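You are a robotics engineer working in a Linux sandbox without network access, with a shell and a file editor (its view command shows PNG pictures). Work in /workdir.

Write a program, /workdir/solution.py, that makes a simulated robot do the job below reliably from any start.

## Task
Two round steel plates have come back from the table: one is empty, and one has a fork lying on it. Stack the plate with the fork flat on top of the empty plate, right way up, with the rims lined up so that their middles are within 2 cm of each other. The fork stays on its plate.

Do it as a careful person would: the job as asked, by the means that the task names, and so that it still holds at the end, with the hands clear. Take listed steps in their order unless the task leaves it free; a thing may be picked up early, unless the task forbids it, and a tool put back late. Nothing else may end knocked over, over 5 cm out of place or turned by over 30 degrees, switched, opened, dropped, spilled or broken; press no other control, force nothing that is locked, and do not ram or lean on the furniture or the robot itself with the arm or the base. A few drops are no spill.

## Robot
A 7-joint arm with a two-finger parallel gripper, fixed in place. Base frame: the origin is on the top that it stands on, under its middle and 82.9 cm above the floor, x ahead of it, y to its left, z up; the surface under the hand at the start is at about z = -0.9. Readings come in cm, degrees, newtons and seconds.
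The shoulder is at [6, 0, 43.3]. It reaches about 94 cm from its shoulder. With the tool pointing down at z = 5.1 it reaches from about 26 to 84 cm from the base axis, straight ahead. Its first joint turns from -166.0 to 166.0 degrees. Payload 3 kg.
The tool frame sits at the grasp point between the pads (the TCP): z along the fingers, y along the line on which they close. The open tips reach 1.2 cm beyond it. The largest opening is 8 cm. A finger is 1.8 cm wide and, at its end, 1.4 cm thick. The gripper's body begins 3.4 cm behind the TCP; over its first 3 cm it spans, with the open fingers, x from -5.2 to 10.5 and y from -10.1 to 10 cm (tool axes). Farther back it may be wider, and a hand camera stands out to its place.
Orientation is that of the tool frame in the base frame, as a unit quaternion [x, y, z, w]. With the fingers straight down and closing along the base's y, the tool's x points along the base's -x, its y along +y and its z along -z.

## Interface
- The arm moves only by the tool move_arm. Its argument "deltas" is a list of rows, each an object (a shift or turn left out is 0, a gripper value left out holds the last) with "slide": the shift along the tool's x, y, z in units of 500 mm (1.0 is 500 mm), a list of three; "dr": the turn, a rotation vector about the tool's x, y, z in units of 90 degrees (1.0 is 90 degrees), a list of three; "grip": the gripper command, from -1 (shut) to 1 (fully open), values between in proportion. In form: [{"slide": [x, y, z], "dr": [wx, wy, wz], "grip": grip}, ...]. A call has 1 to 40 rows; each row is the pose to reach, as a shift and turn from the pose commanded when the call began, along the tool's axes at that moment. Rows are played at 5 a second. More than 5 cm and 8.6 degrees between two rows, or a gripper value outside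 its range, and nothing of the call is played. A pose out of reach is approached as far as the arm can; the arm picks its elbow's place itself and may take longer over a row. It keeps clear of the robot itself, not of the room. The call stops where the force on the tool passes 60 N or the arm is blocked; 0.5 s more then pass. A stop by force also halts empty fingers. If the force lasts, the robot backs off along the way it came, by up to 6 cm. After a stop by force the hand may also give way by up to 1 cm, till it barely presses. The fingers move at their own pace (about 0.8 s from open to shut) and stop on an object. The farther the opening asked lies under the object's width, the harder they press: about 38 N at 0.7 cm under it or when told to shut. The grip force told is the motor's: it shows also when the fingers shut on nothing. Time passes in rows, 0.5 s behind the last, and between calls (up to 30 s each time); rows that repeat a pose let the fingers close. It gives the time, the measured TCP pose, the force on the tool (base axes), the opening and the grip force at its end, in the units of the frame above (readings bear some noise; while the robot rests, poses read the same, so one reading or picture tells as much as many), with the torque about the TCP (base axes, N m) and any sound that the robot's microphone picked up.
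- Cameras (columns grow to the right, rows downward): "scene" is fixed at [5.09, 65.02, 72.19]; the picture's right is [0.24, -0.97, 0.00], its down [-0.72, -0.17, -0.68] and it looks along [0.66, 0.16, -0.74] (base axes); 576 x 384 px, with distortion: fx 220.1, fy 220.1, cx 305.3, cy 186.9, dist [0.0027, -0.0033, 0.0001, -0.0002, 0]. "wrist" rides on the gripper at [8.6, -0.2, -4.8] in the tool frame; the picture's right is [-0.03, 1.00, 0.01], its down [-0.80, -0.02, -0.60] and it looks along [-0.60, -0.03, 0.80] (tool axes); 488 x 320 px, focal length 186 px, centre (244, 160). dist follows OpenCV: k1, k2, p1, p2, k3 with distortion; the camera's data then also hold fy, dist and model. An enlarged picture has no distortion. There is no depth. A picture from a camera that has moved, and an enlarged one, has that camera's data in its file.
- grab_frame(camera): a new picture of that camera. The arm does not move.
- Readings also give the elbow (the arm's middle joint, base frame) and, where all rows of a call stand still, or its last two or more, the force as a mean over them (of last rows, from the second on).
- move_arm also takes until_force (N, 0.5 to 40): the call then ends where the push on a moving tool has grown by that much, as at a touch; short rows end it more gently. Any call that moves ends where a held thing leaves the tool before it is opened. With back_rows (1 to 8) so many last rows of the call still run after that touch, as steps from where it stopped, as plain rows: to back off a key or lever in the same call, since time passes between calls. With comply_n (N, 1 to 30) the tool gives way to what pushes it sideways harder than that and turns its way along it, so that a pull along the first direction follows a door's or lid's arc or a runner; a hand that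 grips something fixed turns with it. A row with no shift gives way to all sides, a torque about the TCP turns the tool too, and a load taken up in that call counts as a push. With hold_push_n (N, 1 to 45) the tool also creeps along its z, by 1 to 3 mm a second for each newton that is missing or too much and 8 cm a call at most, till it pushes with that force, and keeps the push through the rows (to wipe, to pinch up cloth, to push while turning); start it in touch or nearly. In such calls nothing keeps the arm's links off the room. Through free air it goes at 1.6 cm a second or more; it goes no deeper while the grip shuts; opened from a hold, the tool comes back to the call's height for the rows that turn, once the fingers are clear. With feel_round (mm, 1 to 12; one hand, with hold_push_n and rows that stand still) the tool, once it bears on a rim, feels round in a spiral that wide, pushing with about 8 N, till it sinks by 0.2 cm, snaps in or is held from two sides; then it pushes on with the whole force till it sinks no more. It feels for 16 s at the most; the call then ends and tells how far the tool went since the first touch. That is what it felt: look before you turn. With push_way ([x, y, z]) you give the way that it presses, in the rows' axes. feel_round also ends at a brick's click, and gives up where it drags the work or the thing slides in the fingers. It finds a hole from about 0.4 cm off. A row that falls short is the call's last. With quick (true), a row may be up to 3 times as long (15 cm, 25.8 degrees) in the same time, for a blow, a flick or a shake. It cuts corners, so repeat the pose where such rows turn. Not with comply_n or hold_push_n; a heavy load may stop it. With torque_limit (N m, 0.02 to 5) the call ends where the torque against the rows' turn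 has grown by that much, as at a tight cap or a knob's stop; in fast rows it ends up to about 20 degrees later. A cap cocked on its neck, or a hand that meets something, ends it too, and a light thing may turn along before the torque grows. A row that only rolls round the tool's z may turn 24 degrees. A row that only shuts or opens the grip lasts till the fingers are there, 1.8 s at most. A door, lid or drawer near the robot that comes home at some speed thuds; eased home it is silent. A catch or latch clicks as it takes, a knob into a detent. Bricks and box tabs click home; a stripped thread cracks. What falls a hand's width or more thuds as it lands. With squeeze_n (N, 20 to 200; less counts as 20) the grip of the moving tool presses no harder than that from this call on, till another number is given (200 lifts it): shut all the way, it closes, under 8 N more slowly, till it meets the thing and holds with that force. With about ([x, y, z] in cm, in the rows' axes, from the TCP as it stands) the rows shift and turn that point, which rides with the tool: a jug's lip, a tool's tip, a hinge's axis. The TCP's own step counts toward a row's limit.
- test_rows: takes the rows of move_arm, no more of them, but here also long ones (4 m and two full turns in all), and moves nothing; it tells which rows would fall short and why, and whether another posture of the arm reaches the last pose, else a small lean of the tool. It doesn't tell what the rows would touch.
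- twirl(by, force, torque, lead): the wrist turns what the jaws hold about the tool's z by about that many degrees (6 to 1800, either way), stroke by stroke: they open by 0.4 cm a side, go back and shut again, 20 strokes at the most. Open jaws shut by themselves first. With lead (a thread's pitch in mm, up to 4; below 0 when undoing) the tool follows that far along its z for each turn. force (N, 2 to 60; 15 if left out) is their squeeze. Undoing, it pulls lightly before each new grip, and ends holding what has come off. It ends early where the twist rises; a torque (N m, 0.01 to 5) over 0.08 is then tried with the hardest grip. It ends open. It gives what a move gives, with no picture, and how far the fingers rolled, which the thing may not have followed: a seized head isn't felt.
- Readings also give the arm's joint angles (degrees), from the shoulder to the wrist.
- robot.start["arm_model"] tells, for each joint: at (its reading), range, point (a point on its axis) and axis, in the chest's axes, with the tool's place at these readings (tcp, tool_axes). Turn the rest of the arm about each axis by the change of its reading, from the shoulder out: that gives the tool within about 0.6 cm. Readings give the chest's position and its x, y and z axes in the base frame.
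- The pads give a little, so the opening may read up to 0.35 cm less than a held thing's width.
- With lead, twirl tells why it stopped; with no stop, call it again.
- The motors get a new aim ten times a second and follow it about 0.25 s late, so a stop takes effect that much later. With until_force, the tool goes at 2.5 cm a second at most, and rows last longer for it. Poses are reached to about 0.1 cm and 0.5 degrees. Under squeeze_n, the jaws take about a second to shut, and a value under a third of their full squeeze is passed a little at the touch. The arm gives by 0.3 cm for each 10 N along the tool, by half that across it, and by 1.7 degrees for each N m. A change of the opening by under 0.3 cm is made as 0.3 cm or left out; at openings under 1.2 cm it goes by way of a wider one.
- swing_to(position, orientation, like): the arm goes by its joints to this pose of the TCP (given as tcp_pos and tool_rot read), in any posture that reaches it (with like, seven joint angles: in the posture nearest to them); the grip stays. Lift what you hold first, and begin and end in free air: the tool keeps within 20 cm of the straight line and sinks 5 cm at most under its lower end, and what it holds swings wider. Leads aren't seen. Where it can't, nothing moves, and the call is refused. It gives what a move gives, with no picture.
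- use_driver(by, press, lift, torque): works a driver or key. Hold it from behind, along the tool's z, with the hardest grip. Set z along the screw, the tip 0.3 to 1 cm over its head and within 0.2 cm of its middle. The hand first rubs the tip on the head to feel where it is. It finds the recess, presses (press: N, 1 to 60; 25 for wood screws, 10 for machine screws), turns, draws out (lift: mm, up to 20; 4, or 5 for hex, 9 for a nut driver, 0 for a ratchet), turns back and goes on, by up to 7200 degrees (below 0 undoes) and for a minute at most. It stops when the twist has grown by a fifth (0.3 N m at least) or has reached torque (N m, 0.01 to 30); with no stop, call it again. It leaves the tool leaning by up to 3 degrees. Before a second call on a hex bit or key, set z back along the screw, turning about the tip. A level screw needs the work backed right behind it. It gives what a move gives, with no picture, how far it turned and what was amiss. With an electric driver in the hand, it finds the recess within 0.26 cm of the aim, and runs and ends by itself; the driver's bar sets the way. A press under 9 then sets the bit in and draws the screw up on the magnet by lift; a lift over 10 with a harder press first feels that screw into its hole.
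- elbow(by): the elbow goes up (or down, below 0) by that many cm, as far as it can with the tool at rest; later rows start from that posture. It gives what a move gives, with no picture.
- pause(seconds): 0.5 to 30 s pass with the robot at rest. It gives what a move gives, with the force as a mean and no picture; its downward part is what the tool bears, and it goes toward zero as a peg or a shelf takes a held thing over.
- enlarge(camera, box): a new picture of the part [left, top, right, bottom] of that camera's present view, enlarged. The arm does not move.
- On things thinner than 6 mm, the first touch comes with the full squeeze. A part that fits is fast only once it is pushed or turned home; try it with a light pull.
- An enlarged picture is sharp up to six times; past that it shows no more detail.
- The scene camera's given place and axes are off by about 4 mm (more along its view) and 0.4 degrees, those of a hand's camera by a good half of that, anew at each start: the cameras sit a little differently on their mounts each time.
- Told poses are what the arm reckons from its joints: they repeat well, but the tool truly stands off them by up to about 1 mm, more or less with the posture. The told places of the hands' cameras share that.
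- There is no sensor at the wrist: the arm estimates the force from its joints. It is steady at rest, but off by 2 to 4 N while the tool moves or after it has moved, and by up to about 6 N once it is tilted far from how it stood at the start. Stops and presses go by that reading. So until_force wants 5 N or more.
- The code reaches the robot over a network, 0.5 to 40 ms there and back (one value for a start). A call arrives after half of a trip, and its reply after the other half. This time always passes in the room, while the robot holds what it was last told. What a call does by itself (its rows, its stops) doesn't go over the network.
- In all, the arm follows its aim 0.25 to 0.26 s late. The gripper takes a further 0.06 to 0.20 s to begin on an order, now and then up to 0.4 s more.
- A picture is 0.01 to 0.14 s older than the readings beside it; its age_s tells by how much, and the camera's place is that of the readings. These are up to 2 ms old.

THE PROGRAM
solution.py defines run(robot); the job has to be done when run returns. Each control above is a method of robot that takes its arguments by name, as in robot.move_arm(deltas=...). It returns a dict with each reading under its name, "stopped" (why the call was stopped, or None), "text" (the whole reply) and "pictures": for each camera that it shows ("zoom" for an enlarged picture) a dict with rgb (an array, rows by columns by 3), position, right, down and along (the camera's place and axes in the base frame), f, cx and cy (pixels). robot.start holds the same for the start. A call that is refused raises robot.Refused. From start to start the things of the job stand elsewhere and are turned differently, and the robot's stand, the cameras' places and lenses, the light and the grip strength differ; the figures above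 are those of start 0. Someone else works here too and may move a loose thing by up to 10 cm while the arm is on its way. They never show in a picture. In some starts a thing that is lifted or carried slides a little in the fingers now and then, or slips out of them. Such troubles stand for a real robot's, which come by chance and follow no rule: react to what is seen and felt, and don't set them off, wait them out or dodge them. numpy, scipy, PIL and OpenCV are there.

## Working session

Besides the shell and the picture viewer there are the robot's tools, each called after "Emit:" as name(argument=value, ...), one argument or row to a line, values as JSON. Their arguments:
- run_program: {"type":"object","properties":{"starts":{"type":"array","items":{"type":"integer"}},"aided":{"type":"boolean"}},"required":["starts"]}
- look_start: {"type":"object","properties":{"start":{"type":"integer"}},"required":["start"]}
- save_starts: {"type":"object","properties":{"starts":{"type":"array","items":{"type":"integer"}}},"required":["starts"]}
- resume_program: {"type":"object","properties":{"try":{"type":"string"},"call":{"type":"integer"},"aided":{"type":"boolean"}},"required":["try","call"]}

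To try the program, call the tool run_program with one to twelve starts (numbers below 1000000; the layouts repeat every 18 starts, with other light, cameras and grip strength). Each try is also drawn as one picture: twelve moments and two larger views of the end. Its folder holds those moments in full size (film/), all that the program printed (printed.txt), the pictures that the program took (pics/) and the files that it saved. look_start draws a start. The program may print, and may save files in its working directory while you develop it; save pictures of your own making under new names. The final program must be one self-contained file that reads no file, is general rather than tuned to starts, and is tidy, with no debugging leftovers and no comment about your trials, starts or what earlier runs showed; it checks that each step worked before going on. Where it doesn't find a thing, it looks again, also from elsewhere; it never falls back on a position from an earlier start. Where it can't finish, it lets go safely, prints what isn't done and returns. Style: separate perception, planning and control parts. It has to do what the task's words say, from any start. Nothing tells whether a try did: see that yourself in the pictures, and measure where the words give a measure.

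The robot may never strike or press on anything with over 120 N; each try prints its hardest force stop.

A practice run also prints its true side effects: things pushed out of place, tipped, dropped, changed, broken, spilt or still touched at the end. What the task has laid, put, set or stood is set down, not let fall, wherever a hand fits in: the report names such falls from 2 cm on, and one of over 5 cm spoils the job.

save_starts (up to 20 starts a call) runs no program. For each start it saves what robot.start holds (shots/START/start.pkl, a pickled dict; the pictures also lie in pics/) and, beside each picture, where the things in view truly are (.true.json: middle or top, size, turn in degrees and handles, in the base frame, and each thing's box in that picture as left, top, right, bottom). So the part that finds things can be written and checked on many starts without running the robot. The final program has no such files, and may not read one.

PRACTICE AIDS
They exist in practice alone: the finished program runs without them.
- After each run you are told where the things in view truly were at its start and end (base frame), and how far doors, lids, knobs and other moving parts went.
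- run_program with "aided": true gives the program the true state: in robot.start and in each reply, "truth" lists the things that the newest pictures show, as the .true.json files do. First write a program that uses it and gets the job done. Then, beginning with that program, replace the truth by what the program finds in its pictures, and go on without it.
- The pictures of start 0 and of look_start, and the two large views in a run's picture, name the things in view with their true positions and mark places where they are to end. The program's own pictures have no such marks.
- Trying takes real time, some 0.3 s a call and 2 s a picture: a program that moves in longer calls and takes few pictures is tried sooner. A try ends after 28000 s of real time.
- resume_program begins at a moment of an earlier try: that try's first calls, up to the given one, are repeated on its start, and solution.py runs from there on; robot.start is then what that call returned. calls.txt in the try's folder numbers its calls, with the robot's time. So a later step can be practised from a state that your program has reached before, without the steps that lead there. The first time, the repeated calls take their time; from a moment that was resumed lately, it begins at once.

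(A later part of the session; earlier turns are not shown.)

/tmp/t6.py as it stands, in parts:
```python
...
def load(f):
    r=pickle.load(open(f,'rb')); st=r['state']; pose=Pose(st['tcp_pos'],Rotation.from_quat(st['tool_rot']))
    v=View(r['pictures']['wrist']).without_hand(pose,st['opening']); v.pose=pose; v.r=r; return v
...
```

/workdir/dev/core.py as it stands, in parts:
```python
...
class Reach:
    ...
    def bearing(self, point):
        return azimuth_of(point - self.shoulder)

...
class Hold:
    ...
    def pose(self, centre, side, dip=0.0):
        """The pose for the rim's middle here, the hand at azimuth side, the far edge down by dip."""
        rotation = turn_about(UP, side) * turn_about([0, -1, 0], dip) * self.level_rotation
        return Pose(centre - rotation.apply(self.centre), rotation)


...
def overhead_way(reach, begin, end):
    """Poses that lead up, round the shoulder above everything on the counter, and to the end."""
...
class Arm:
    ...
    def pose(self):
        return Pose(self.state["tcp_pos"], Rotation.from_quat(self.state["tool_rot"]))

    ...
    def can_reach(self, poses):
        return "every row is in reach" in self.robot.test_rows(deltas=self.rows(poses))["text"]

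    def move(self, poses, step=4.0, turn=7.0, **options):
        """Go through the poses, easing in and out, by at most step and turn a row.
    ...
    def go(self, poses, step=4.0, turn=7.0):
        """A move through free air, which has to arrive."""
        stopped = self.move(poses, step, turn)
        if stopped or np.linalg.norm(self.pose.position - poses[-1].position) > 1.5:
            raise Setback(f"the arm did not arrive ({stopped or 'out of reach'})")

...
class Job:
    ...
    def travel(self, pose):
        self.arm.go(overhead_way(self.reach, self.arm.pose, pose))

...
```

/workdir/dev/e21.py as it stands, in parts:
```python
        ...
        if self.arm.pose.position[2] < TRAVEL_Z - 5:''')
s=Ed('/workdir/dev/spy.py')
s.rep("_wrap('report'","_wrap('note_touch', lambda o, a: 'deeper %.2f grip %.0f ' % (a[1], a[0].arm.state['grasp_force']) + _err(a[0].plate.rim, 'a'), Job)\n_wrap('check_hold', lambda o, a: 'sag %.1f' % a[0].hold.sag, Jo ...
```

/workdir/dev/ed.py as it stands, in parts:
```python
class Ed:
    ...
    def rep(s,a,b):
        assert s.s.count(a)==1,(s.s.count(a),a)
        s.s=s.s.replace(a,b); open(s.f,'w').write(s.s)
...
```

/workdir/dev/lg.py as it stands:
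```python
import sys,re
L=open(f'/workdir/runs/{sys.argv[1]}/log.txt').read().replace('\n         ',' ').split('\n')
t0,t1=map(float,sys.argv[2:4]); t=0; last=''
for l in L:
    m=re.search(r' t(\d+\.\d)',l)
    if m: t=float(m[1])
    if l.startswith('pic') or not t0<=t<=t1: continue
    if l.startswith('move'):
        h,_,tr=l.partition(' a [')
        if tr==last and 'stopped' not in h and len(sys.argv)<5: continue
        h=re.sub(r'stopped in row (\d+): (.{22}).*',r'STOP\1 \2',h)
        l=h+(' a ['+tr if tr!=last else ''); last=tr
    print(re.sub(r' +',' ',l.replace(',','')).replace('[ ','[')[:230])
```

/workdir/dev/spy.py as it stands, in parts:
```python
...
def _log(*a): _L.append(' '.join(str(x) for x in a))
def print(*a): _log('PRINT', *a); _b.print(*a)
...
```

```bash
cd /workdir && sed -n 900,1400p dev/core.py
```

```text
    def can_reach(self, poses):
        return "every row is in reach" in self.robot.test_rows(deltas=self.rows(poses))["text"]

    def move(self, poses, step=4.0, turn=7.0, **options):
        """Go through the poses, easing in and out, by at most step and turn a row.

        Returns why the robot stopped on the way, or None.
        """
        poses = [self.pose] + list(poses)
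        lengths = [max(np.linalg.norm(b.position - a.position) / step, np.linalg.norm(a.turn_to(b)) / turn, 1e-3)
                   for a, b in zip(poses, poses[1:])]
        marks = np.r_[0, np.cumsum(lengths)]
        count = int(np.ceil(marks[-1])) + 2
        speeds = np.minimum(np.minimum(np.arange(1, count + 1), np.arange(count, 0, -1)), 3)
        way = []
        for place in np.interp(np.cumsum(speeds) / speeds.sum() * marks[-1], marks, np.arange(len(poses))):
            k = min(int(place), len(poses) - 2)
            way.append(poses[k].toward(poses[k + 1], place - k))
        for first in range(0, len(way), 40):
            self.state = self.robot.move_arm(deltas=self.rows(way[first:first + 40]), **options)
            if self.state["stopped"]:
                return self.state["stopped"]
        return None

    def go(self, poses, step=4.0, turn=7.0):
        """A move through free air, which has to arrive."""
        stopped = self.move(poses, step, turn)
        if stopped or np.linalg.norm(self.pose.position - poses[-1].position) > 1.5:
            raise Setback(f"the arm did not arrive ({stopped or 'out of reach'})")

    def feel(self, poses):
        """A slow move that ends at a touch; tells whether there was one."""
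        return bool(self.move(poses, step=0.3, turn=1.0, until_force=TOUCH))

    def probe(self, pose):
        """Feel toward the pose until it is reached or two touches agree, since the force reading drifts."""
        touches = []
        while len(touches) < 4 and self.feel([pose]):
            touches.append(self.pose.position)
            if len(touches) > 1 and np.linalg.norm(touches[-1] - touches[-2]) < 0.1:
                return True
        return False

    def set_opening(self, width):
        self.state = self.robot.move_arm(deltas=[{"grip": width / 4 - 1}])

    def release(self):
        """Open in two steps, so that the leaning outer finger does not come to bear on what is under it."""
        self.set_opening(self.state["opening"] + 0.5)
        self.move([self.pose.backed(0.3)])
        self.set_opening(RELEASE_OPENING)

    def raise_elbow(self):
        with suppress(self.robot.Refused):
            self.state = self.robot.elbow(by=30)


class Job:
    """The steps of the job, each of which checks what it did."""

    def __init__(self, robot):
        self.robot = robot
        self.arm = Arm(robot)
        self.reach = Reach(robot.start)
        self.plate = None           # the plate with the fork
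        self.target = None          # the empty plate's rim
        self.space = None
        self.hold = None
        self.trail = []             # the stations that the held plate has passed
        self.pick_side = self.put_side = None
        self.last_facing = None     # the azimuth that the pads faced when they last let go
        self.radius_spread = 0.3
        self.depth_doubt = 1.0      # how much deeper than it looks the counter may be
        self.first_sight = None     # the plate with the fork as it lay at first
        self.plate_turn = 0.0       # how far the hand has turned it since
        self.fork_slides_left = 6

    @property
    def held(self):
        return self.hold.rim(self.arm.pose)

    def run(self):
        for _ in range(ATTEMPTS):
            try:
                self.stack()
                self.report()
                return
            except (Setback, self.robot.Refused) as setback:
                print(f"Setback: {setback}.")
                with suppress(self.robot.Refused):
                    self.let_go()
        print("Not done: the plate with the fork is not stacked flat on the empty plate.")

    def stack(self):
        """Do what is left of the job, from wherever the plates lie now."""
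        self.survey()
        if covers(self.plate.rim, self.target):
            self.check_stack()
        elif not lies_on(self.plate.rim, self.target) and self.slide_fork_back():
            self.survey()
        if not is_stacked(self.plate.rim, self.target):
            self.choose_sides()
            self.pick()
            self.place()
            self.check_stack()
        if not is_stacked(self.plate.rim, self.target):
            raise Setback("the plate does not lie flat and centred")

    def report(self):
        apart = level_distance(self.plate.rim.centre, self.target.centre)
        print(f"The plates are stacked: middles {apart:.1f} cm apart, tilt {self.plate.rim.tilt:.1f} degrees.")
        if not shows_fork(self.plate):
            print("Not done: the fork is not seen on its plate.")
        elif self.fork_has_slid():
            print("The fork is on its plate, but no longer lies as it did.")

    def can_travel(self, pose, *onward):
        return self.arm.can_reach(overhead_way(self.reach, self.arm.pose, pose) + list(onward))

    def travel(self, pose):
        self.arm.go(overhead_way(self.reach, self.arm.pose, pose))

    def locate(self):
        """Rough rims of both plates, looking from further places until two views agree on each."""
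        views = [self.arm.look("scene"), self.arm.look()]
        agreed, suggested = agreed_places(views)
        bearing = self.reach.bearing((agreed + suggested + [self.arm.pose.position])[0])
        for turn in (0, 22, -22, 44, -44, 66, -66):
            if len(agreed) >= 2:
                break
            self.travel(look_pose(self.reach, np.clip(bearing + turn, -60, 90), 28, 0, 25))
            views += [self.arm.look("scene"), self.arm.look()]
            agreed, _ = agreed_places(views)
        if len(agreed) < 2:
            raise Setback("two plates are not in sight")
        return [Rim.of(place) for place in agreed[:2]]

    def survey(self):
        """Measure both plates and map what stands round them."""
        self.arm.set_opening(8.0)
        if not (self.plate and self.look_over([self.plate.rim, self.target])) and not self.look_over(self.locate()):
            raise Setback("a plate with a fork and an empty plate are not both seen clearly")
        self.first_sight = self.first_sight or self.plate

    def look_over(self, expected):
        """Look down on each expected plate; tells whether both plates were made out."""
        sightings, looks = [], []
        for aim in sorted(expected, key=lambda rim: -level_distance(rim.centre, self.reach.shoulder)):
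            views = []
            for pose in survey_poses(self.reach, aim.centre):
                self.travel(pose)
                views.append(self.arm.look())
            self.arm.raise_elbow()
            found = measure_plates(views, expected, self.radius_spread)
            looks.append((views, aim.centre, [plate.rim for plate in found]))
            sightings += [(level_distance(plate.rim.centre, aim.centre), plate) for plate in found]
        plates = []
        for _, plate in sorted(sightings, key=lambda sighting: sighting[0]):
            if len(plates) < 2 and all(level_distance(plate.rim.centre, known.rim.centre) > 3 for known in plates):
                plates.append(plate)
        plates.sort(key=lambda plate: -plate.fork.score)
        if len(plates) == 2 and shows_fork(plates[0]) and plates[0].fork.score > 1.5 * plates[1].fork.score:
            self.target = Rim.of(plates[1].rim.centre, UP, plates[1].rim.radius)
        elif len(plates) != 1 or self.put_side is None:
            return False
        elif not (covers(plates[0].rim, self.target) and shows_fork(plates[0]) or lies_on(plates[0].rim, self.target)):
            return False
        self.plate = plates[0]
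        counter_z = self.target.centre[2] - PLATE_HEIGHT
        rims = [self.plate.rim, self.target]
        counter, things = zip(*(map_surroundings(views, place, rims + seen, counter_z) for views, place, seen in looks))
        self.space = Space(np.vstack(counter), np.vstack(things), rims, counter_z)
        return True

    def fork_has_slid(self):
        shift, turn = fork_way_back(self.plate, self.first_sight, self.plate_turn)
        at_ends = np.linalg.norm(shift) + np.radians(abs(turn)) * FORK_LENGTH / 2
        return shows_fork(self.plate) and at_ends > FORK_WITHIN

    def slide_fork_back(self):
        """Draw a fork that has slid back to where it lay, without lifting it; tells whether it tried."""
        if not (self.fork_has_slid() and self.fork_slides_left):
            return False
        way_back = fork_way_back(self.plate, self.first_sight, self.plate_turn)
        for slide in plan_fork_slides(self.space, self.reach, self.plate, *way_back)[:20]:
            if self.can_travel(slide.begin, slide.end):
                self.fork_slides_left -= 1
                self.slide_fork(slide)
                return True
        return False

    def slide_fork(self, slide):
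        self.arm.set_opening(FORK_OPENING)
        self.travel(slide.begin.shifted(3.5 * UP))
        if self.arm.probe(slide.begin):
            self.arm.go([self.arm.pose.shifted(0.2 * UP)])
        if slide.pinch:
            self.arm.set_opening(0.0)
        if self.arm.state["opening"] > WALL_IN_GRIP[0]:
            self.arm.probe(slide.end.shifted(self.arm.pose.position - slide.begin.position))
        if slide.pinch:
            self.arm.set_opening(self.arm.state["opening"] + 1.4)
        self.arm.go([self.arm.pose.backed(4.5)], step=1.0)

    def choose_sides(self):
        rim = self.plate.rim
        for pick, put in plan_sides(self.space, self.reach, self.plate, self.target, self.last_facing)[:15]:
            grasp = pinch_pose(rim, pick, FULL_DEPTH)
            seated = Hold.by_wall(rim.radius).pose(self.target.centre + SEAT_LIFT * UP, put)
            if self.can_travel(grasp, seated.shifted(3 * UP), seated):
                self.pick_side, self.put_side = pick, put
                return
        raise Setback("the hand has no clear place within reach at the plates")

    def pick(self):
        """Come down on the wall, looking twice on the way, and pinch it as deep as there is room."""
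        rim, side, views = self.plate.rim, self.pick_side, []
        self.arm.set_opening(OPENING)
        self.travel(pinch_pose(rim, side).shifted(11.5 * UP))
        rim = self.look_again(views, rim)
        self.arm.go([pinch_pose(rim, side).backed(3)], step=3.0)
        rim = self.look_again(views, rim)
        on_rim, room = pinch_pose(rim, side), pinch_depth(rim, side, self.target)
        stands_free = room == FULL_DEPTH and not lies_on(rim, self.target) and not covers(rim, self.target)
        astride = max(room - FULL_DEPTH, LEAST_DEPTH)
        if self.arm.probe(pinch_pose(rim, side, astride)) and on_rim.to_tool(self.arm.pose.position)[2] < astride - 0.5:
            raise Setback("the fingers met something before they were astride the wall")
        self.arm.set_opening(NARROW_OPENING)
        touched = self.arm.probe(pinch_pose(rim, side, room + self.depth_doubt))
        deeper = on_rim.to_tool(self.arm.pose.position)[2] - room
        if touched:
            self.arm.go([self.arm.pose.backed(0.1)])
        self.arm.set_opening(0.0)
        if not self.arm.grips_wall:
            raise Setback("the fingers did not close on the plate's wall")
        self.note_close_look(rim)
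        if stands_free and touched:
            self.note_touch(deeper)
        depth = pinch_pose(self.plate.rim, side).to_tool(self.arm.pose.position)[2]
        self.hold, self.trail = Hold.by_wall(rim.radius, depth), []

    def look_again(self, views, rim):
        """The rim refined by one more picture, which has to show it where it was."""
        views.append(self.arm.look())
        fit = search_near(views, rim, 0.3, 0.3, 0.7, self.radius_spread / 3)
        if judge_rim(views[-1:], fit.rim).score < 0.55 or np.linalg.norm(fit.rim.centre - rim.centre) > 1.5:
            raise Setback("the plate with the fork is no longer where it was")
        return fit.rim

    def note_close_look(self, rim):
        """Keep the rim as seen from close by; a like plate on the same counter shares its size and height."""
        self.plate, self.radius_spread = self.plate._replace(rim=rim), FIXED
        if (not lies_on(rim, self.target) and abs(rim.radius / self.target.radius - 1) < 0.025
                and abs(rim.centre[2] - self.target.centre[2]) < 0.9):
            self.target = Rim.of(np.r_[self.target.centre[:2], rim.centre[2]], UP, rim.radius)

    def note_touch(self, deeper):
        """The counter was felt this much deeper than it looked: correct the camera and what it measured."""
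        self.arm.camera_error += deeper
        self.depth_doubt = 0.35
        shift = self.arm.pose.rotation.apply([0, 0, deeper])
        self.plate = self.plate._replace(rim=self.plate.rim.shifted(shift))
        self.target = self.target.shifted(shift * UP)

    def note_put_down(self, rim):
        self.plate, self.hold = self.plate._replace(rim=rim), None
        self.plate_turn += azimuth_of(self.arm.pose.position - rim.centre) - self.pick_side
        self.last_facing = self.reach.facing(self.arm.pose)

    def check_grip(self):
        if not self.arm.grips_wall:
            raise Setback("the plate slipped out of the fingers")

    def check_hold(self):
        """Measure how the plate hangs in the fingers now; returns the picture."""
        view = self.arm.look()
        fit = measure_held(view, self.arm.pose, self.held)
        if fit.score < 0.55:
            raise Setback("the plate is not seen clearly in the hand")
        self.hold = Hold(self.arm.pose, fit.rim)
        if self.hold.sag > MOST_SAG:
            self.trail = []
            raise Sag("the plate sags in the fingers")
        return view

    def check_target(self):
        if has_moved(self.arm.look("scene").without_plate(self.held), self.target):
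            raise Setback("the empty plate is no longer where it was")

    def bring(self, stations, step=2.0):
        """Move the held plate, level, through the stations."""
        poses = [self.hold.pose(*station) for station in stations]
        stopped = self.arm.move(poses, step, turn=4.0)
        self.check_grip()
        misses = [np.linalg.norm(pose.position - self.arm.pose.position) for pose in poses]
        self.trail += stations[:int(np.argmin(misses)) + 1]
        if stopped or misses[-1] > 1.0:
            raise Setback(f"the plate did not get where it was to go ({stopped or 'out of reach'})")

    def level_at(self, height, side):
        """Look at the held plate and level it at this height until it is seen so; returns its station."""
        for _ in range(4):
            self.check_hold()
            held = self.held
            side += wrapped(azimuth_of(self.arm.pose.position - held.centre) - side)
            station = np.r_[held.centre[:2], height], side
            if held.tilt < 2.5 and abs(held.centre[2] - height) < 0.7:
                return station
            self.bring([station], step=0.7)
        raise Setback("the plate does not stay level in the fingers")

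    def carry(self):
        """Lift the plate and bring it over the empty one, looking again before the rims cross."""
        rim = self.plate.rim
        height = max(carry_height(rim.centre, self.target, LOW_LIFT), rim.points()[:, 2].max() + 0.8)
        self.bring([(np.r_[rim.centre[:2], height], self.pick_side)], step=0.7)
        centre, side = self.level_at(height, self.pick_side)
        self.check_target()
        route = plan_route(self.space, self.hold, centre, self.target, (side, self.put_side))
        apart = [level_distance(place, self.target.centre) > 2 * self.target.radius + 1 for place, _ in route]
        crossing = apart.index(False)
        self.trail = []
        if crossing > 1:
            self.bring(route[:crossing])
            centre, side = route[crossing - 1]
            self.level_at(centre[2], side)
        self.bring(route[crossing:])

    def find_target_below(self, view, spread):
        """Measure the empty plate anew where it shows from under the held one; tells whether it does."""
        fit = measure_lower([view], self.held, self.target, spread)
        shows = fit.score > 0.6 and fit.seen > 0.08
        if shows:
            self.target = fit.rim
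        return shows

    def line_up(self):
        """Centre the held plate, level, over the empty one."""
        for attempt in range(5):
            if not self.find_target_below(self.check_hold(), 0.3 if attempt else 1.2):
                raise Setback("the empty plate is not seen under the held one")
            held = self.held
            if attempt and level_distance(held.centre, self.target.centre) < 0.5 and held.tilt < 1 + attempt:
                return
            self.bring([(self.target.centre + HOVER_LIFT * UP, self.put_side)], step=0.7)
        self.trail = []
        raise Setback("the rims do not line up")

    def slide_over(self):
        """Let the lower rim bear a sagging plate, and slide it on that rim to just short of its seat."""
        centre = self.held.centre
        side = self.put_side + wrapped(azimuth_of(self.arm.pose.position - centre) - self.put_side)
        self.find_target_below(self.arm.look(), 1.2)
        self.hold = self.hold.without_sag()
        end = self.target.centre + SLIDE_LIFT * UP + heading(self.put_side)
        self.bring([(np.r_[centre[:2], end[2]] + heading(side), side), (end, self.put_side)], step=0.7)

    def lower(self, steps):
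        """Lower the held plate until something bears; returns how far it still is over its seat."""
        self.trail = []
        poses = seating_poses(self.hold, self.target, self.put_side, steps)
        self.arm.move(poses, step=0.3, turn=1.0, until_force=1.5 * TOUCH)
        self.check_grip()
        return self.held.centre[2] - self.target.centre[2] - SEAT_LIFT

    def grip_higher(self, distance):
        rim = self.held
        self.arm.release()
        self.arm.go([self.arm.pose.backed(distance)])
        self.arm.set_opening(0.0)
        self.hold = Hold(self.arm.pose, rim)
        self.check_grip()
        self.check_hold()

    def seat(self, steps):
        """Lower the plate into the other, gripping higher where the outer finger meets the lower rim first."""
        gap = self.lower(steps)
        if gap > 1.3:
            raise Setback("the plate was stopped above the empty one")
        if gap > 0.15:
            if self.arm.pose.position[2] < self.target.centre[2] + SEAT_LIFT + 0.2:
                self.grip_higher(gap)
            self.lower(steps[-2:])
        self.note_put_down(self.held)
        self.arm.release()
        self.arm.go([self.arm.pose.backed(4)], step=0.8)

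    def place(self):
        """Set the plate into the empty one; if it sags with its far edge already over that one, slide it in."""
        try:
            self.carry()
            self.line_up()
        except Sag:
            if not is_borne(self.held, self.arm.pose, self.target):
                raise
            self.slide_over()
            self.seat(OVER_NEAR_RIM)
        else:
            self.seat(FAR_EDGE_FIRST)

    def check_stack(self):
        self.inspect()
        while covers(self.plate.rim, self.target) and self.slide_fork_back():
            self.inspect()

    def inspect(self):
        """Measure the stack and its fork from close by while the hand rises from it."""
        seated = Rim.of(self.target.centre + SEAT_LIFT * UP, UP, self.plate.rim.radius)
        close = pinch_pose(seated, self.put_side).backed(3.6)
        if np.linalg.norm(close.position - self.arm.pose.position) > 3:
            self.arm.set_opening(RELEASE_OPENING)
            self.travel(close)
        views = [self.arm.look()]
        for _ in range(2):
            self.arm.go([self.arm.pose.shifted(8 * UP)])
            views.append(self.arm.look())
        upper = search_plate(views, seated, 0.5, 0.3, 3.5, FIXED)
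        lower = measure_lower(views, upper.rim, self.target, 0.4)
        if upper.score < 0.55:
            raise Setback("the plate is not seen where it was set down")
        if lower.score > 0.6 and lower.seen > 0.05:
            self.target = lower.rim
        self.plate = Plate(upper.rim, find_fork(views[1:], upper.rim))

    def let_go(self):
        """Take a held plate back and set it down, then lift the open hand away."""
        if self.hold and self.arm.grips_wall and self.trail:
            self.arm.move([self.hold.pose(*station) for station in reversed(self.trail)], step=2.0, turn=4.0)
        if self.hold and self.arm.grips_wall:
            self.arm.probe(resting_pose(self.hold, self.arm.pose, self.target))
        if self.hold:
            self.note_put_down(rim_at_rest(self.held, self.target))
        if self.arm.state["opening"] < RELEASE_OPENING - 0.3:
            self.arm.release()
        if self.arm.pose.position[2] < TRAVEL_Z - 5:
            self.arm.move([self.arm.pose.backed(4)], step=1.0)
            self.arm.move([self.arm.pose.shifted((TRAVEL_Z - self.arm.pose.position[2]) * UP)])


def run(robot):
    Job(robot).run()
```

```bash
cd /workdir && cat dev/spy.py dev/ed.py; cat runs/029_start50/printed.txt | head -30; python3 dev/lg.py 029_start50 40 81 all | cut -c1-260 | head -50
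```

```text
# ======== practice wrapper
import pickle as _pk, builtins as _b, traceback as _tb, time as _time
np.set_printoptions(precision=2, suppress=True, linewidth=200)
_L = []; _P = []; _T = {}
def _log(*a): _L.append(' '.join(str(x) for x in a))
def print(*a): _log('PRINT', *a); _b.print(*a)
def _up(r):
    if 'truth' not in r: return
    pl = [t for t in r['truth'] if t['name'] == 'steel plate']
    if len(pl) == 2:
        if 'a' not in _T: pl.sort(key=lambda t: np.hypot(*t['centre'][:2]))
        else:
            d = lambda x, y: np.linalg.norm(np.subtract(x['centre'], y['centre']) * [1, 1, 4]) + abs((x['yaw'] - y['yaw'] + 180) % 360 - 180) / 5
            if d(pl[0], _T['b']) < d(pl[1], _T['b']): pl = pl[::-1]
        _T['a'], _T['b'] = pl
    elif len(pl) == 1 and 'a' in _T:
        x = pl[0]; b = _T['b']
        _T['b' if abs(x['centre'][2] - b['centre'][2]) < 0.15 and level_distance(x['centre'], b['centre']) < 12 else 'a'] = x
    for t in r['truth']:
        if t['name'] == 'fork': _T['f'] = t
        elif t['name'] in ('small steel bowl', 'tea strainer', 'sponge', 'tea pan', 'dish cloth', 'blender jug', 'blender lid', 'kitchen spray bottle', 'rice cooker lid'):
            o = _T.get(t['name'])
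            if o and (level_distance(o['centre'], t['centre']) > 0.15 or abs(o.get('yaw', 0) - t.get('yaw', 0)) > 1): print('MOVED', t['name'], o['centre'], t['centre'])
            _T[t['name']] = t
def _tr(): return ' | '.join('%s %s %d %d' % (k, _T[k]['centre'], _T[k]['yaw'], _T[k]['tilt']) for k in 'abf' if k in _T and 'yaw' in _T[k])
class _Spy:
    def __init__(s, r): s.r = r; s.start = r.start; s.Refused = r.Refused; s.st = r.start; _up(r.start); _log('start', _tr())
    def move_arm(s, **k):
        r = s.st = s.r.move_arm(**k); _up(r)
        _log('move n%d t%.1f' % (len(k['deltas']), r['time']), r['tcp_pos'], 'F', r['wrist_force'], 'op', r['opening'], 'J', np.round(r['joint angles']).astype(int), (r['stopped'] or '')[:70], '\n        ', _tr()); return r
    def elbow(s, **k):
        try: r = s.st = s.r.elbow(**k)
        except s.Refused as x: _log('elbow refused', x); raise
        _log('elbow t%.1f' % r['time'], r['tcp_pos'], np.round(r['joint angles']).astype(int), r['stopped']); return r
    def test_rows(s, **k):
        r = s.r.test_rows(**k); _log('test', r['text'][:300]); return r
    def grab_frame(s, camera):
        r = s.r.grab_frame(camera=camera); _up(r)
        _P.append(dict(camera=camera, pic=dict(r['pictures'][camera]), state={k: v for k, v in s.st.items() if k not in ('pictures', 'truth')}, T=dict(_T), who=[f.name for f in _tb.extract_stack()[-5:-2]]))
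        _log('pic', len(_P) - 1, camera, _P[-1]['who']); return r
def _err(rim, k):
    if k not in _T: return '%s tilt %.1f r %.2f' % (rim.centre, rim.tilt, rim.radius)
    return 'err%s %s tilt %.1f/%d r %.2f' % (k, rim.centre - 1.2 * rim.normal - _T[k]['centre'], rim.tilt, _T[k]['tilt'], rim.radius)
def _nearest(rim): return min('ab', key=lambda k: np.linalg.norm(rim.centre - 1.2 * rim.normal - _T[k]['centre'])) if 'a' in _T else 'a'
def _wrap(name, show, owner=None):
    f = getattr(owner, name) if owner else globals()[name]
    def g(*a, **k):
        t = _time.process_time(); o = f(*a, **k); _log('##', name, '%.1fs' % (_time.process_time() - t), show(o, a)); return o
    if owner: setattr(owner, name, g)
    else: globals()[name] = g
_wrap('measure_held', lambda o, a: _err(o.rim, 'a') + ' q %.2f depth %.2f' % (o.score, (o.rim.centre - a[1].position) @ o.rim.normal))
_wrap('measure_lower', lambda o, a: _err(o.rim, 'b') + ' q %.2f seen %.2f' % (o.score, o.seen))
_wrap('measure_plates', lambda o, a: [_err(p.rim, _nearest(p.rim)) + ' fork %.2f' % p.fork.score for p in o])
_wrap('plan_sides', lambda o, a: np.array(o[:2]).ravel())
_wrap('plan_route', lambda o, a: np.array([np.r_[c, s] for c, s in o[::5]]).round(0).tolist())
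_wrap('look_again', lambda o, a: _err(o, 'a'), Job)
_wrap('note_touch', lambda o, a: 'deeper %.2f grip %.0f ' % (a[1], a[0].arm.state['grasp_force']) + _err(a[0].plate.rim, 'a'), Job)
_wrap('check_hold', lambda o, a: 'sag %.1f' % a[0].hold.sag, Job)
_wrap('report', lambda o, a: _err(a[0].plate.rim, 'a') + ' fork %.2f' % a[0].plate.fork.score, Job)
_run = run
def run(robot):
    try: _run(_Spy(robot))
    except Exception: _log(_tb.format_exc()); _b.print(_tb.format_exc()[-600:])
    if 'a' in _T:
        print('TRUE', np.subtract(_T['a']['centre'], _T['b']['centre']), 'tilt', _T['a']['tilt'], 'fork', np.subtract(_T['f']['centre'], _T['a']['centre']))
    open('log.txt', 'w').write('\n'.join(_L) + '\n')
    _pk.dump(dict(P=_P, start={k: v for k, v in robot.start.items() if k != 'pictures'}), open('data.pkl', 'wb'))
def _fk(o, a):
    sh, tu = fork_way_back(a[0].plate, a[0].first_sight, a[0].plate_turn)
    t = ' true %s %d' % (np.subtract(_T['a']['centre'], _T['f']['centre'])[:2], wrapped(_T['a']['yaw'] - _T['f']['yaw'])) if 'f' in _T else ''
    return '%s %s %d' % (o, sh[:2], tu) + t
_wrap('fork_has_slid', _fk, Job)
_wrap('slide_over', lambda o, a: print('SLID', _tr()), Job)
_wrap('slide_fork', lambda o, a: print('FORK', a[1].pinch, _tr()), Job)
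class Ed:
    def __init__(s,f='/workdir/dev/core.py'): s.f=f; s.s=open(f).read()
    def rep(s,a,b):
        assert s.s.count(a)==1,(s.s.count(a),a)
        s.s=s.s.replace(a,b); open(s.f,'w').write(s.s)
    def between(s,a,b,new):
        i=s.s.index(a);j=s.s.index(b,i); s.s=s.s[:i]+new+s.s[j:]; open(s.f,'w').write(s.s)
Setback: the plate slipped out of the fingers.
Setback: the arm did not arrive (out of reach).
Setback: the arm did not arrive (out of reach).
Setback: the arm did not arrive (out of reach).
Setback: the arm did not arrive (out of reach).
Setback: the arm did not arrive (out of reach).
Setback: the arm did not arrive (out of reach).
Setback: the arm did not arrive (out of reach).
Setback: the arm did not arrive (out of reach).
Setback: the arm did not arrive (out of reach).
Setback: the arm did not arrive (out of reach).
Setback: the arm did not arrive (out of reach).
Not done: the plate with the fork is not stacked flat on the empty plate.
TRUE [-22.5  22.8   0. ] tilt 0 fork [ 0.7 -0.1  0.3]
move n5 t40.3 [41.57 12.93 4.72] F [1.4 -0.3 3.0] op 2.21 J [27 36 -9 138 -118 13 81] a [52.8 5.3 0.8] -174 0 | b [92.5 -6.8 0.8] -4 0 | f [52.8 5.3 1.1] -174 0
## look_again 0.2s erra [-0.03 0.36 -0.1 ] tilt 0.5/0 r 12.56
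move n13 t43.6 [42.52 12.42 1.82] F [1.6 -0.5 0.6] op 2.21 J [24 41 -7 134 -123 14 85] 
move n1 t44.5 [42.53 12.41 1.82] F [1.3 -0.1 0.7] op 1.2 J [24 41 -7 134 -124 14 86] 
move n8 t45.9 [42.63 12.35 1.44] F [0.6 -0.6 2.3] op 1.2 J [23 42 -6 133 -124 14 86] STOP4 the force on the tool 
move n7 t47.1 [42.64 12.4 1.44] F [1.3 0.1 1.4] op 1.2 J [24 42 -7 133 -122 14 85] STOP3 the force on the tool 
move n3 t48.2 [42.54 12.42 1.51] F [1.8 0.4 0.2] op 1.2 J [24 42 -7 134 -122 14 85] 
move n1 t49.1 [42.54 12.43 1.53] F [1.9 0.4 1.2] op 0.29 J [24 42 -7 134 -122 14 85] a [52.3 5.5 0.8] -175 0 | b [92.5 -6.8 0.8] -4 0 | f [52.3 5.5 1.1] -175 0
## note_touch 0.0s deeper -0.33 grip 27 erra [0.37 0.23 0.21] tilt 0.5/0 r 12.56
move n5 t50.6 [42.5 12.32 3.55] F [1.6 0.9 -3.3] op 0.29 J [25 38 -8 136 -120 13 82] a [52.3 5.4 2.6] -175 1 | b [92.5 -6.8 0.8] -4 0 | f [52.2 5.4 2.8] -175 1
## measure_held 0.3s erra [-0.19 0.35 0.23] tilt 1.0/1 r 12.56 q 0.97 depth 0.65
## check_hold 0.4s sag 1.0
## plan_route 0.1s [[52.0 6.0 4.0 146.0] [57.0 15.0 4.0 176.0] [73.0 15.0 6.0 192.0] [88.0 7.0 7.0 205.0] [93.0 -7.0 7.0 216.0]]
move n21 t55.2 [61.1 12.78 5.0] F [1.3 0.2 0.1] op 0.0 J [13 52 -7 99 -142 -10 51] STOP18 the held thing left th a [70.0 16.0 0.8] -133 0 | b [92.5 -6.8 0.8] -4 0 | f [70.7 15.9 1.1] -131 0
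PRINT Setback: the plate slipped out of the fingers.
move n1 t56.1 [61.09 12.78 5.01] F [1.2 0.2 0.3] op 0.41 J [13 52 -7 100 -142 -10 51] 
move n3 t57.2 [61.0 12.77 5.32] F [1.4 0.7 -0.5] op 0.41 J [13 51 -7 100 -142 -10 51] 
move n1 t58.3 [61.0 12.77 5.31] F [1.4 0.6 -0.5] op 1.7 J [13 51 -7 100 -142 -10 51] 
move n6 t60.0 [59.62 12.45 9.05] F [3.0 -1.1 -1.7] op 1.7 J [14 45 -8 106 -142 -10 50] 
move n8 t62.3 [59.58 12.43 30.03] F [2.4 0.7 -1.2] op 1.7 J [32 25 -25 104 -160 -33 73] 
move n1 t63.6 [59.59 12.46 29.99] F [1.8 0.3 -0.7] op 7.97 J [32 25 -25 104 -160 -33 73] 
move n18 t64.5 [59.89 11.48 30.03] F [2.0 1.4 0.3] op 7.97 J [29 25 -23 104 -163 -33 80] 
PRINT Setback: the arm did not arrive (out of reach).
move n1 t65.2 [59.89 11.49 30.03] F [1.9 1.4 0.3] op 7.97 J [30 25 -23 104 -163 -33 80] 
move n17 t66.1 [60.02 11.09 30.0] F [1.5 1.7 -0.9] op 7.97 J [30 25 -24 104 -163 -33 82] 
PRINT Setback: the arm did not arrive (out of reach).
move n1 t66.8 [60.02 11.09 30.0] F [1.5 1.7 -1.1] op 7.97 J [30 25 -24 104 -163 -33 81] 
move n17 t67.7 [60.17 10.56 30.02] F [1.2 1.1 -1.4] op 7.97 J [30 25 -24 104 -163 -33 82] 
PRINT Setback: the arm did not arrive (out of reach).
move n1 t68.4 [60.16 10.57 30.02] F [1.3 1.0 -1.4] op 7.97 J [30 25 -24 104 -163 -33 82] 
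move n17 t69.3 [60.31 10.17 30.01] F [1.5 1.1 0.1] op 7.97 J [31 26 -26 104 -163 -33 85] 
PRINT Setback: the arm did not arrive (out of reach).
move n1 t70.0 [60.31 10.16 30.01] F [1.5 1.2 0.1] op 7.97 J [31 26 -26 104 -163 -33 85] 
move n16 t70.9 [60.49 9.65 30.03] F [1.3 0.7 0.7] op 7.97 J [31 26 -26 103 -162 -33 86] 
PRINT Setback: the arm did not arrive (out of reach).
move n1 t71.6 [60.47 9.65 30.02] F [1.3 0.7 0.7] op 7.97 J [31 26 -26 103 -162 -33 86] 
move n16 t72.5 [60.6 9.18 30.03] F [1.2 0.4 -0.5] op 7.97 J [31 26 -27 103 -162 -33 88] 
PRINT Setback: the arm did not arrive (out of reach).
move n1 t73.2 [60.6 9.18 30.03] F [1.1 0.3 -0.4] op 7.97 J [31 26 -27 103 -162 -33 88] 
move n16 t74.2 [60.68 8.73 30.04] F [1.6 0.5 -0.3] op 7.97 J [31 26 -28 104 -161 -33 89] 
PRINT Setback: the arm did not arrive (out of reach).
move n1 t74.8 [60.68 8.74 30.04] F [1.8 0.6 -0.3] op 7.97 J [31 26 -28 104 -161 -33 89] 
move n15 t75.8 [60.87 8.28 30.03] F [1.3 2.1 -0.7] op 7.97 J [29 26 -26 103 -163 -33 93] 
PRINT Setback: the arm did not arrive (out of reach).
move n1 t76.5 [60.86 8.3 30.02] F [1.2 2.0 -0.6] op 7.97 J [29 26 -26 103 -163 -33 93] 
move n15 t77.4 [61.01 7.8 30.12] F [1.2 0.7 -0.7] op 7.97 J [30 26 -27 103 -163 -33 94] 
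PRINT Setback: the arm did not arrive (out of reach).
move n1 t78.1 [61.01 7.8 30.11] F [1.3 0.8 -0.8] op 7.97 J [30 26 -27 103 -163 -33 94] 
move n15 t79.0 [61.13 7.3 30.12] F [1.5 2.0 0.7] op 7.97 J [30 26 -28 103 -162 -33 95] 
PRINT Setback: the arm did not arrive (out of reach).
```

```bash
cd /workdir && python3 - <<'E'
import pickle,numpy as np
d=pickle.load(open('runs/029_start50/data.pkl','rb'))
m=d['start']['arm_model']
for k,v in m.items(): print(k,v)
print(d['start'].keys())
E
python3 dev/lg.py 029_start50 0 41 all | cut -c1-150 | grep -E "^(move|elbow|test)"; grep -E "fork_has|^test" runs/028_start10/log.txt | cut -c1-330
```

```text
at [50.97, 9.35, -0.47, 148.01, 0.19, 22.65, 50.31]
range [[-164.0, 164.0], [-99.0, 99.0], [-164.0, 164.0], [6.0, 174.0], [-164.0, 164.0], [-33.0, 179.0], [-209.0, 119.0]]
point [[6.0, 0.0, 0.0], [6.0, 0.0, 0.0], [9.23, 3.99, 31.18], [14.41, 10.27, 29.84], [28.69, 27.52, -2.42], [28.69, 27.52, -2.42], [34.31, 34.3, -13.12]]
axis [[0.0, 0.0, 1.0], [-0.7768, 0.6297, 0.0], [0.1023, 0.1263, 0.9867], [-0.7717, 0.636, -0.0013], [0.2458, 0.2963, -0.923], [-0.7697, 0.6384, -0.0001], [0.0, -0.0001, -1.0]]
slides [False, False, False, False, False, False, False]
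tcp [34.31, 34.3, -23.12]
tool_axes [[-1.0, -0.0003, 0.0], [-0.0003, 1.0, -0.0001], [0.0, -0.0001, -1.0]]
dict_keys(['stopped', 'text', 'time', 'tcp_pos', 'tool_rot', 'wrist_force', 'torque', 'opening', 'grasp_force', 'joint angles', 'elbow', 'chest position', 'chest axes', 'truth', 'arm_model'])
move n1 t0.7 [34.31 34.3 20.16] F [0.0 0.0 0.0] op 7.99 J [51 9 0 148 0 23 50] a [52.8 5.3 0.8] -174 0 | b [92.5 -6.8 0.8] -4 0 | f [52.8 5.3 1.1] -17
move n13 t4.0 [41.56 4.1 32.11] F [1.0 0.5 0.6] op 7.99 J [30 -21 -25 155 -11 52 8] 
move n10 t6.8 [70.11 -8.93 35.29] F [1.0 0.5 0.8] op 7.99 J [23 18 -32 114 17 38 -15] 
move n4 t8.2 [76.27 -5.45 35.39] F [1.7 -0.5 0.4] op 7.99 J [21 28 -29 100 19 43 -12] 
move n4 t9.5 [70.72 -0.11 35.47] F [2.4 0.0 0.1] op 7.99 J [30 18 -31 114 13 37 -4] 
elbow t10.3 [70.75 -0.12 35.46] [30 18 -31 114 13 37 -4] None
move n9 t19.7 [43.52 0.43 32.9] F [1.9 -0.9 1.2] op 7.99 J [30 -23 -31 156 -16 47 6] 
move n4 t21.1 [49.2 5.04 32.91] F [-0.6 -1.5 1.1] op 7.99 J [36 -11 -29 146 -8 46 6] 
move n4 t22.4 [42.66 9.24 32.97] F [2.5 -0.3 0.0] op 7.99 J [36 -21 -23 156 -11 47 16] 
elbow t23.2 [42.65 9.25 32.95] [36 -21 -23 156 -11 47 16] None
test every row is in reach
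move n1 t35.3 [42.65 9.25 32.95] F [2.4 -0.4 0.0] op 2.21 J [36 -21 -23 156 -11 47 16] 
move n14 t38.6 [42.73 12.34 13.43] F [2.2 -0.2 1.8] op 2.21 J [33 19 -18 149 -96 9 55] 
move n5 t40.3 [41.57 12.93 4.72] F [1.4 -0.3 3.0] op 2.21 J [27 36 -9 138 -118 13 81] 
## fork_has_slid 0.0s False [0. 0.] 0 true [0. 0.] 0
test every row is in reach
test every row is in reach
## fork_has_slid 0.0s True [ 6.18 -0.19] -4 true [ 5.6 -1.3] -7
## fork_has_slid 0.0s True [ 6.18 -0.19] -4 true [ 5.6 -1.3] -7
```

```bash
cd /workdir && python3 - <<'E'
import re,glob,numpy as np,os
rows=[]
for f in sorted(glob.glob('runs/*/log.txt')):
    s=open(f).read()
    J=[list(map(int,m.split())) for m in re.findall(r'J \[([-\d\s]+)\]',s)]
    if not J: continue
    J=np.array(J); n=f.split('/')[1]
    if int(n[:3])<14: continue
    st=int(n.split('start')[1].split('_')[0])
    if abs(J[:,4]).max()>100 or J[:,5].min()<0 or J[:,6].max()>110 or J[:,6].min()<-200:
        rows.append((st%18,n,J[:,4].min(),J[:,4].max(),J[:,5].min(),J[:,6].min(),J[:,6].max(),J[-1].tolist()))
for r in sorted(rows): print(*r)
E
ls runs | wc -l
python3 - <<'E'
import json,glob
T={}
for f in glob.glob('/workdir/shots/*/pics/*scene*.true.json'):
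    d=json.load(open(f))
    L=d if isinstance(d,list) else d.get('things',d)
    for t in L:
        if 'size' in t:
            z=(t['centre'][2]+t['size'][2]/2) if 'centre' in t else t['top'][2]
            T.setdefault(t['name'],[]).append(z)
for k,v in T.items(): print(k,len(v),round(min(v),1),round(max(v),1))
E
```

```text
3 017_start39 -112 9 24 -9 66 [18, 48, 36, 89, -58, 52, 2]
10 021_start28 -111 14 11 -25 77 [29, 20, 24, 119, -47, 28, -23]
10 029_start46 -93 12 23 -202 76 [37, 42, 9, 90, -39, 40, -16]
14 018_start32 -126 10 17 -121 72 [-54, 64, 55, 83, -46, 43, -116]
14 025_start32 -125 6 14 -128 71 [-50, 59, 50, 85, -36, 40, -119]
14 026_start32 -125 6 14 -126 71 [-50, 65, 54, 78, -41, 47, -119]
14 029_start50 -163 19 -33 -15 97 [30, 26, -29, 103, -162, -33, 97]
113
steel plate 76 1.6 2.5
rice tin lid 14 9.3 10.2
steel tumbler 39 8.2 9.1
tea pan 27 8.8 9.7
rice tin 12 9.0 9.9
lump of jaggery 31 1.8 3.3
tea strainer 33 3.6 4.8
jaggery bowl 6 2.6 3.5
rice cooker lid 14 19.9 20.8
rice cooker plug 4 22.2 23.0
rice cooker 11 14.2 15.1
small tea tin lid 4 4.9 5.7
small tea tin 4 4.5 5.5
fork 31 1.6 2.5
small steel bowl 26 3.0 3.9
blender jug 4 34.9 35.2
blender lid 1 37.8 37.8
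blender 2 14.6 14.7
lemon 1 3.6 3.6
piece of ginger 1 1.5 1.5
```

```bash
cd /workdir && python3 - <<'E'
import json,glob,numpy as np
for st in range(18):
    T={}
    P=[]
    for f in glob.glob(f'/workdir/shots/{st}/pics/*.true.json'):
        d=json.load(open(f))
        L=d if isinstance(d,list) else d.get('things',d)
        for t in L:
            c=t.get('centre',t.get('top'))
            if t['name']=='steel plate':
                if c[:2] not in P: P.append(c[:2])
            elif 'size' in t and c[2]+t['size'][2]/2>14: T[t['name']]=c
    print(st,P,T)
E
grep -c . runs/*start122*/log.txt; python3 dev/lg.py 026_start32 40 81 all | cut -c1-110 | grep -E "^(move|elbow|test|## plan)"
```

```text
0 [[33.2, 36.9], [72.2, 51.2]] {}
1 [[31.4, 33.1], [73.7, 43.8]] {'rice cooker lid': [74.0, 4.9, 17.5]}
2 [[34.0, 30.8], [72.2, 44.0]] {}
3 [[38.5, 36.2], [71.6, 47.0]] {'rice cooker lid': [79.2, 5.4, 17.3]}
4 [[31.6, 23.3], [68.6, 35.2]] {}
5 [[30.8, 30.3], [68.2, 38.2]] {'rice cooker lid': [72.6, 1.0, 17.0], 'rice cooker': [72.6, 1.0, 6.8], 'rice cooker plug': [73.6, -19.2, 20.2]}
6 [[29.3, 23.4], [66.7, 39.7]] {}
7 [[31.5, 33.0], [65.7, 47.4]] {'rice cooker lid': [73.9, 4.5, 16.9], 'rice cooker': [73.9, 4.4, 6.8]}
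8 [[38.2, 32.1], [77.2, 41.1]] {}
9 [[24.4, 25.4], [66.4, 37.8]] {}
10 [[33.1, 35.0], [75.2, 49.9]] {}
11 [[32.4, 31.2], [72.0, 40.2]] {}
12 [[32.9, 23.9], [75.5, 32.8]] {'rice cooker lid': [73.1, -7.7, 17.1], 'rice cooker': [73.1, -7.7, 7.0], 'blender jug': [91.9, 9.5, 24.6]}
13 [[32.9, 25.7], [72.3, 34.3]] {'rice cooker lid': [74.0, -4.5, 17.1], 'rice cooker': [74.1, -4.5, 7.0]}
14 [[52.8, 5.3], [92.5, -6.8]] {}
15 [[28.4, 29.7], [65.8, 42.9]] {}
16 [[29.9, 34.7], [67.6, 49.1]] {}
17 [[32.1, 26.2], [72.4, 31.6]] {}
81
move n8 t40.3 [42.55 11.3 1.4] F [-0.7 0.3 3.1] op 1.24 J [-2 42 14 137 -125 26 71] STOP4 the force on the too
move n7 t41.5 [42.54 11.31 1.4] F [-0.7 0.4 2.5] op 1.24 J [-2 42 14 137 -125 26 70] STOP3 the force on the to
move n3 t42.6 [42.48 11.31 1.52] F [-0.2 0.6 2.6] op 1.24 J [-2 42 14 137 -125 26 71] 
move n1 t43.5 [42.47 11.35 1.51] F [-0.5 -0.4 2.1] op 0.28 J [-2 42 14 137 -125 25 70] a [53.3 6.0 0.9] -170 0
move n5 t45.0 [42.36 11.29 3.36] F [-0.5 -0.3 -2.0] op 0.28 J [-2 38 14 139 -122 24 68] a [53.2 6.0 2.7] -170 
## plan_route 0.1s [[53.0 6.0 4.0 155.0] [62.0 15.0 4.0 160.0] [74.0 15.0 6.0 172.0] [86.0 6.0 6.0 191.0] [93.
move n17 t49.7 [64.48 14.55 5.79] F [-0.9 0.5 -1.8] op 0.28 J [-5 50 13 110 -86 14 3] a [76.5 13.4 5.2] -150 0
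move n17 t54.0 [81.43 -9.54 5.69] F [0.2 -0.5 -1.6] op 0.28 J [-41 79 43 74 -52 31 -105] a [91.9 -3.9 5.1] -11
move n1 t54.9 [81.45 -9.53 5.71] F [0.8 -1.8 1.2] op 1.28 J [-41 79 43 74 -52 31 -105] a [92.2 -3.8 2.9] -116 
move n1 t56.0 [81.45 -9.53 5.7] F [0.6 -1.7 1.3] op 0.0 J [-41 79 43 74 -52 31 -105] 
move n3 t57.1 [81.45 -9.53 5.7] F [0.6 -1.8 1.3] op 0.0 J [-41 79 43 74 -52 31 -105] 
move n1 t58.1 [81.45 -9.53 5.7] F [0.8 -1.9 1.3] op 0.4 J [-41 79 43 74 -52 31 -105] 
move n3 t59.2 [81.34 -9.56 6.02] F [-0.2 -1.1 1.2] op 0.4 J [-41 78 43 74 -52 31 -105] 
move n1 t60.1 [81.34 -9.56 6.02] F [0.0 -1.2 1.2] op 1.7 J [-41 78 43 74 -52 31 -105] 
move n6 t61.9 [80.09 -10.18 9.76] F [-0.7 0.6 2.1] op 1.7 J [-46 73 45 82 -54 31 -103] 
move n8 t64.0 [80.07 -10.08 30.01] F [0.4 0.2 0.8] op 1.7 J [-54 55 58 90 -44 45 -104] 
move n1 t65.3 [80.06 -10.08 30.02] F [0.3 0.2 1.0] op 7.98 J [-54 55 58 90 -44 45 -104] 
move n20 t69.8 [70.01 -9.14 35.43] F [0.1 0.3 1.9] op 7.98 J [-50 21 44 114 -22 39 11] 
move n4 t71.2 [76.23 -5.65 35.42] F [0.0 -0.2 1.4] op 7.98 J [-39 31 40 99 -27 44 16] 
move n4 t72.6 [70.67 -0.24 35.54] F [-0.5 0.1 1.4] op 7.98 J [-41 20 43 114 -23 39 20] 
elbow t73.7 [70.72 -0.21 35.47] [-30 18 32 114 -16 38 15] None
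move n4 t80.3 [70.23 -6.54 35.3] F [-1.2 1.3 1.7] op 7.98 J [-35 18 31 113 -14 39 5] 
```

```bash
cd /workdir && ls dev | tr '\n' ' '; python3 - <<'E'
import re,glob,numpy as np,os,ast
def hd(a): a=np.radians(a); return np.array([np.cos(a),np.sin(a)])
rows=[]
for f in sorted(glob.glob('runs/*/log.txt')):
    n=f.split('/')[1]
    st=int(n.split('start')[1].split('_')[0])
    if not(108<=st<=125 or int(n[:3])>=25): continue
    out=[]
    for m in re.findall(r'## plan_route \S+ (.*)',open(f).read()):
        R=np.array(ast.literal_eval(m)); ms=[]
        for x,y,z,s in R:
            t=np.array([x-6,y])+12*hd(s); b=np.degrees(np.arctan2(t[1],t[0])); rho=np.hypot(*t)
            q=20*hd(s-b); ms.append(int(np.hypot(q[1],max(rho+q[0]-37,0))))
        out.append((int(R[0,3]),int(R[-1,3]),min(ms)))
    rows.append((st%18,n,out))
for r in sorted(rows): print(*r)
E
```

```text
base.py blind.py core.py core_v13.py core_v14.py core_v15.py drop.py e20.py e21.py e22.py e23.py ed.py fool.py lg.py mont.py o21.png per.py rect.py shallow.py shove.py spy.py t1.py t10.py t11.py t2.py t20.py t21.py t22.py t23.py t24.py t3.py t4.py t5.py t6.py t8.py t9.py v.sh weak.py x1.py x2.py x3.py 0 012_start108 [(162, 163, 20)]
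0 015_start108 [(162, 163, 20)]
0 025_start108 [(162, 163, 20), (160, 162, 35)]
0 026_start108 [(162, 163, 20), (199, 163, 17)]
0 029_start54 [(171, 168, 19)]
1 012_start109 [(148, 153, 21)]
2 012_start110 [(145, 149, 21)]
2 015_start110 [(145, 149, 21)]
3 012_start111 [(168, 166, 19)]
3 025_start3 [(159, 161, 20)]
3 026_start39 [(168, 161, 19)]
4 012_start112 [(118, 124, 20)]
5 012_start113 [(126, 132, 23)]
5 027_start5 [(126, 132, 23), (266, 166, 7)]
6 012_start114 [(115, 133, 20)]
7 012_start115 [(148, 148, 21)]
7 025_start7 [(153, 169, 20), (138, 148, 38)]
8 012_start116 [(140, 150, 22)]
8 026_start44 [(146, 150, 21), (149, 155, 22), (298, 245, 24)]
8 027_start44 [(145, 150, 22), (303, 245, 24), (152, 150, 37)]
9 013_start117 [(134, 132, 20)]
10 013_start118 [(161, 166, 20), (163, 166, 20), (181, 176, 28)]
10 015_start118 [(171, 171, 19)]
10 018_start118 [(171, 171, 19), (167, 166, 27)]
10 019_start118 [(161, 171, 20), (166, 171, 28)]
10 020_start118 []
10 026_start118 [(171, 171, 19), (164, 171, 31), (160, 171, 31)]
10 027_start10 [(171, 171, 19), (151, 171, 31)]
10 027_start118 [(171, 171, 19), (166, 171, 28), (144, 171, 31)]
10 028_start10 [(171, 171, 19), (151, 166, 34)]
10 029_start46 [(161, 171, 20), (157, 171, 30)]
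11 013_start119 [(154, 147, 20)]
12 013_start120 [(121, 135, 20)]
12 027_start30 [(121, 140, 21), (285, 255, 28)]
13 013_start121 [(133, 132, 20)]
13 016_start121 [(135, 132, 20), (133, 132, 29), (109, 132, 38)]
14 013_start122 [(147, 216, 10)]
14 025_start32 [(155, 215, 8), (220, 216, 30)]
14 026_start32 [(155, 215, 8), (136, 215, 18)]
14 029_start50 [(146, 216, 0)]
15 013_start123 [(134, 141, 21)]
15 015_start123 [(135, 136, 21)]
15 019_start123 [(145, 141, 20)]
15 025_start123 [(134, 141, 21)]
15 026_start123 [(145, 141, 20), (207, 146, 8)]
16 013_start124 [(157, 159, 20)]
17 013_start125 [(128, 131, 21)]
```

```bash
cd /workdir && cp dev/core.py dev/core_v16.py && cat dev/drop.py dev/shove.py dev/v.sh && cd dev && python3 - <<'E'
from ed import *
e=Ed()
e.rep('''    def travel(self, pose):
        self.arm.go(overhead_way(self.reach, self.arm.pose, pose))
''','''    def travel(self, pose):
        """Go to a pose from above, swinging into another posture where a joint's stop is in the way."""
        way = overhead_way(self.reach, self.arm.pose, pose)
        if not self.arm.can_reach(way):
            self.arm.move(way[:1])
            self.arm.swing(way[-2], self.reach.bearing(pose.position))
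            way = way[-1:]
        self.arm.go(way)
''')
e.rep('''    def raise_elbow(self):
''','''    def swing(self, pose, bearing):
        """Go to a pose by the joints, in a posture like the first one."""
        like = [bearing] + list(self.robot.start["joint angles"][1:])
        self.state = self.robot.swing_to(position=pose.position.tolist(), orientation=pose.rotation.as_quat().tolist(), like=like)

    def raise_elbow(self):
''')
s=Ed('/workdir/dev/spy.py')
s.rep('''    def test_rows(s, **k):
        r = s.r.test_rows(**k); _log('test', r['text'][:300]); return r
''','''    def swing_to(s, **k):
        r = s.st = s.r.swing_to(**k); print('SWING t%.1f' % r['time'], r['tcp_pos'], np.round(r['joint angles']).astype(int), r['stopped'], r['text'][:200]); return r
    def test_rows(s, **k):
        r = s.r.test_rows(**k)
        if 'every row' not in r['text']: _log('test', r['text'][:300])
        return r
''')
E
cd .. && cat dev/core.py dev/spy.py > solution.py
```

```text
_bring = Job.bring
_DROPS = {}
def _dropping(self, stations, step=2.0):
    if 'D' not in _DROPS:
        _DROPS['D'] = np.random.default_rng(int(self.robot.start['pictures']['scene']['rgb'].sum())).uniform(*_RANGE)
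    d = [level_distance(c, self.target.centre) for c, _ in stations]
    if not _DROPS.get('done') and len(stations) > 1 and min(d) < _DROPS['D']:
        _DROPS['done'] = True
        k = [x < _DROPS['D'] for x in d].index(True)
        last = stations[k]
        if k: u = (d[k - 1] - _DROPS['D']) / (d[k - 1] - d[k]); last = (stations[k - 1][0] * (1 - u) + stations[k][0] * u, stations[k][1])
        _bring(self, stations[:k] + [last], step)
        self.arm.set_opening(1.3); self.arm.set_opening(0)
        print('DROP %.1f' % _DROPS['D'], _tr(), self.arm.state['opening'])
        return _bring(self, stations[k:] if self.arm.grips_wall else [last], step)
    return _bring(self, stations, step)
Job.bring = _dropping

_cs = Job.check_stack
def _shoved(self):
    Job.check_stack = _cs
    self.inspect()
    rng = np.random.default_rng(int(self.robot.start['pictures']['scene']['rgb'].sum()))
    for sg in rng.permutation([-1, 1]):
        sl = [s for s in plan_fork_slides(self.space, self.reach, self.plate, sg * 4.8 * heading(self.plate.fork.azimuth + 90), 0)[:20] if self.can_travel(s.begin, s.end)]
        if sl: self.slide_fork(sl[0]); break
    _cs(self)
Job.check_stack = _shoved
python3 /workdir/dev/lg.py $1 $2 $3 | grep -E "^move|PRINT|plan_sides|measure_held|fork_has|note_touch|^test" | grep -v "every row is in" | sed -E 's/ J \[[^]]*\]//; s/ F \[[^]]*\]//; s/move n[0-9]+ //; s/the force on the tool//; s/ [0-9.]+s / /; s/ r 12...//' | cut -c1-${4:-105}
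```

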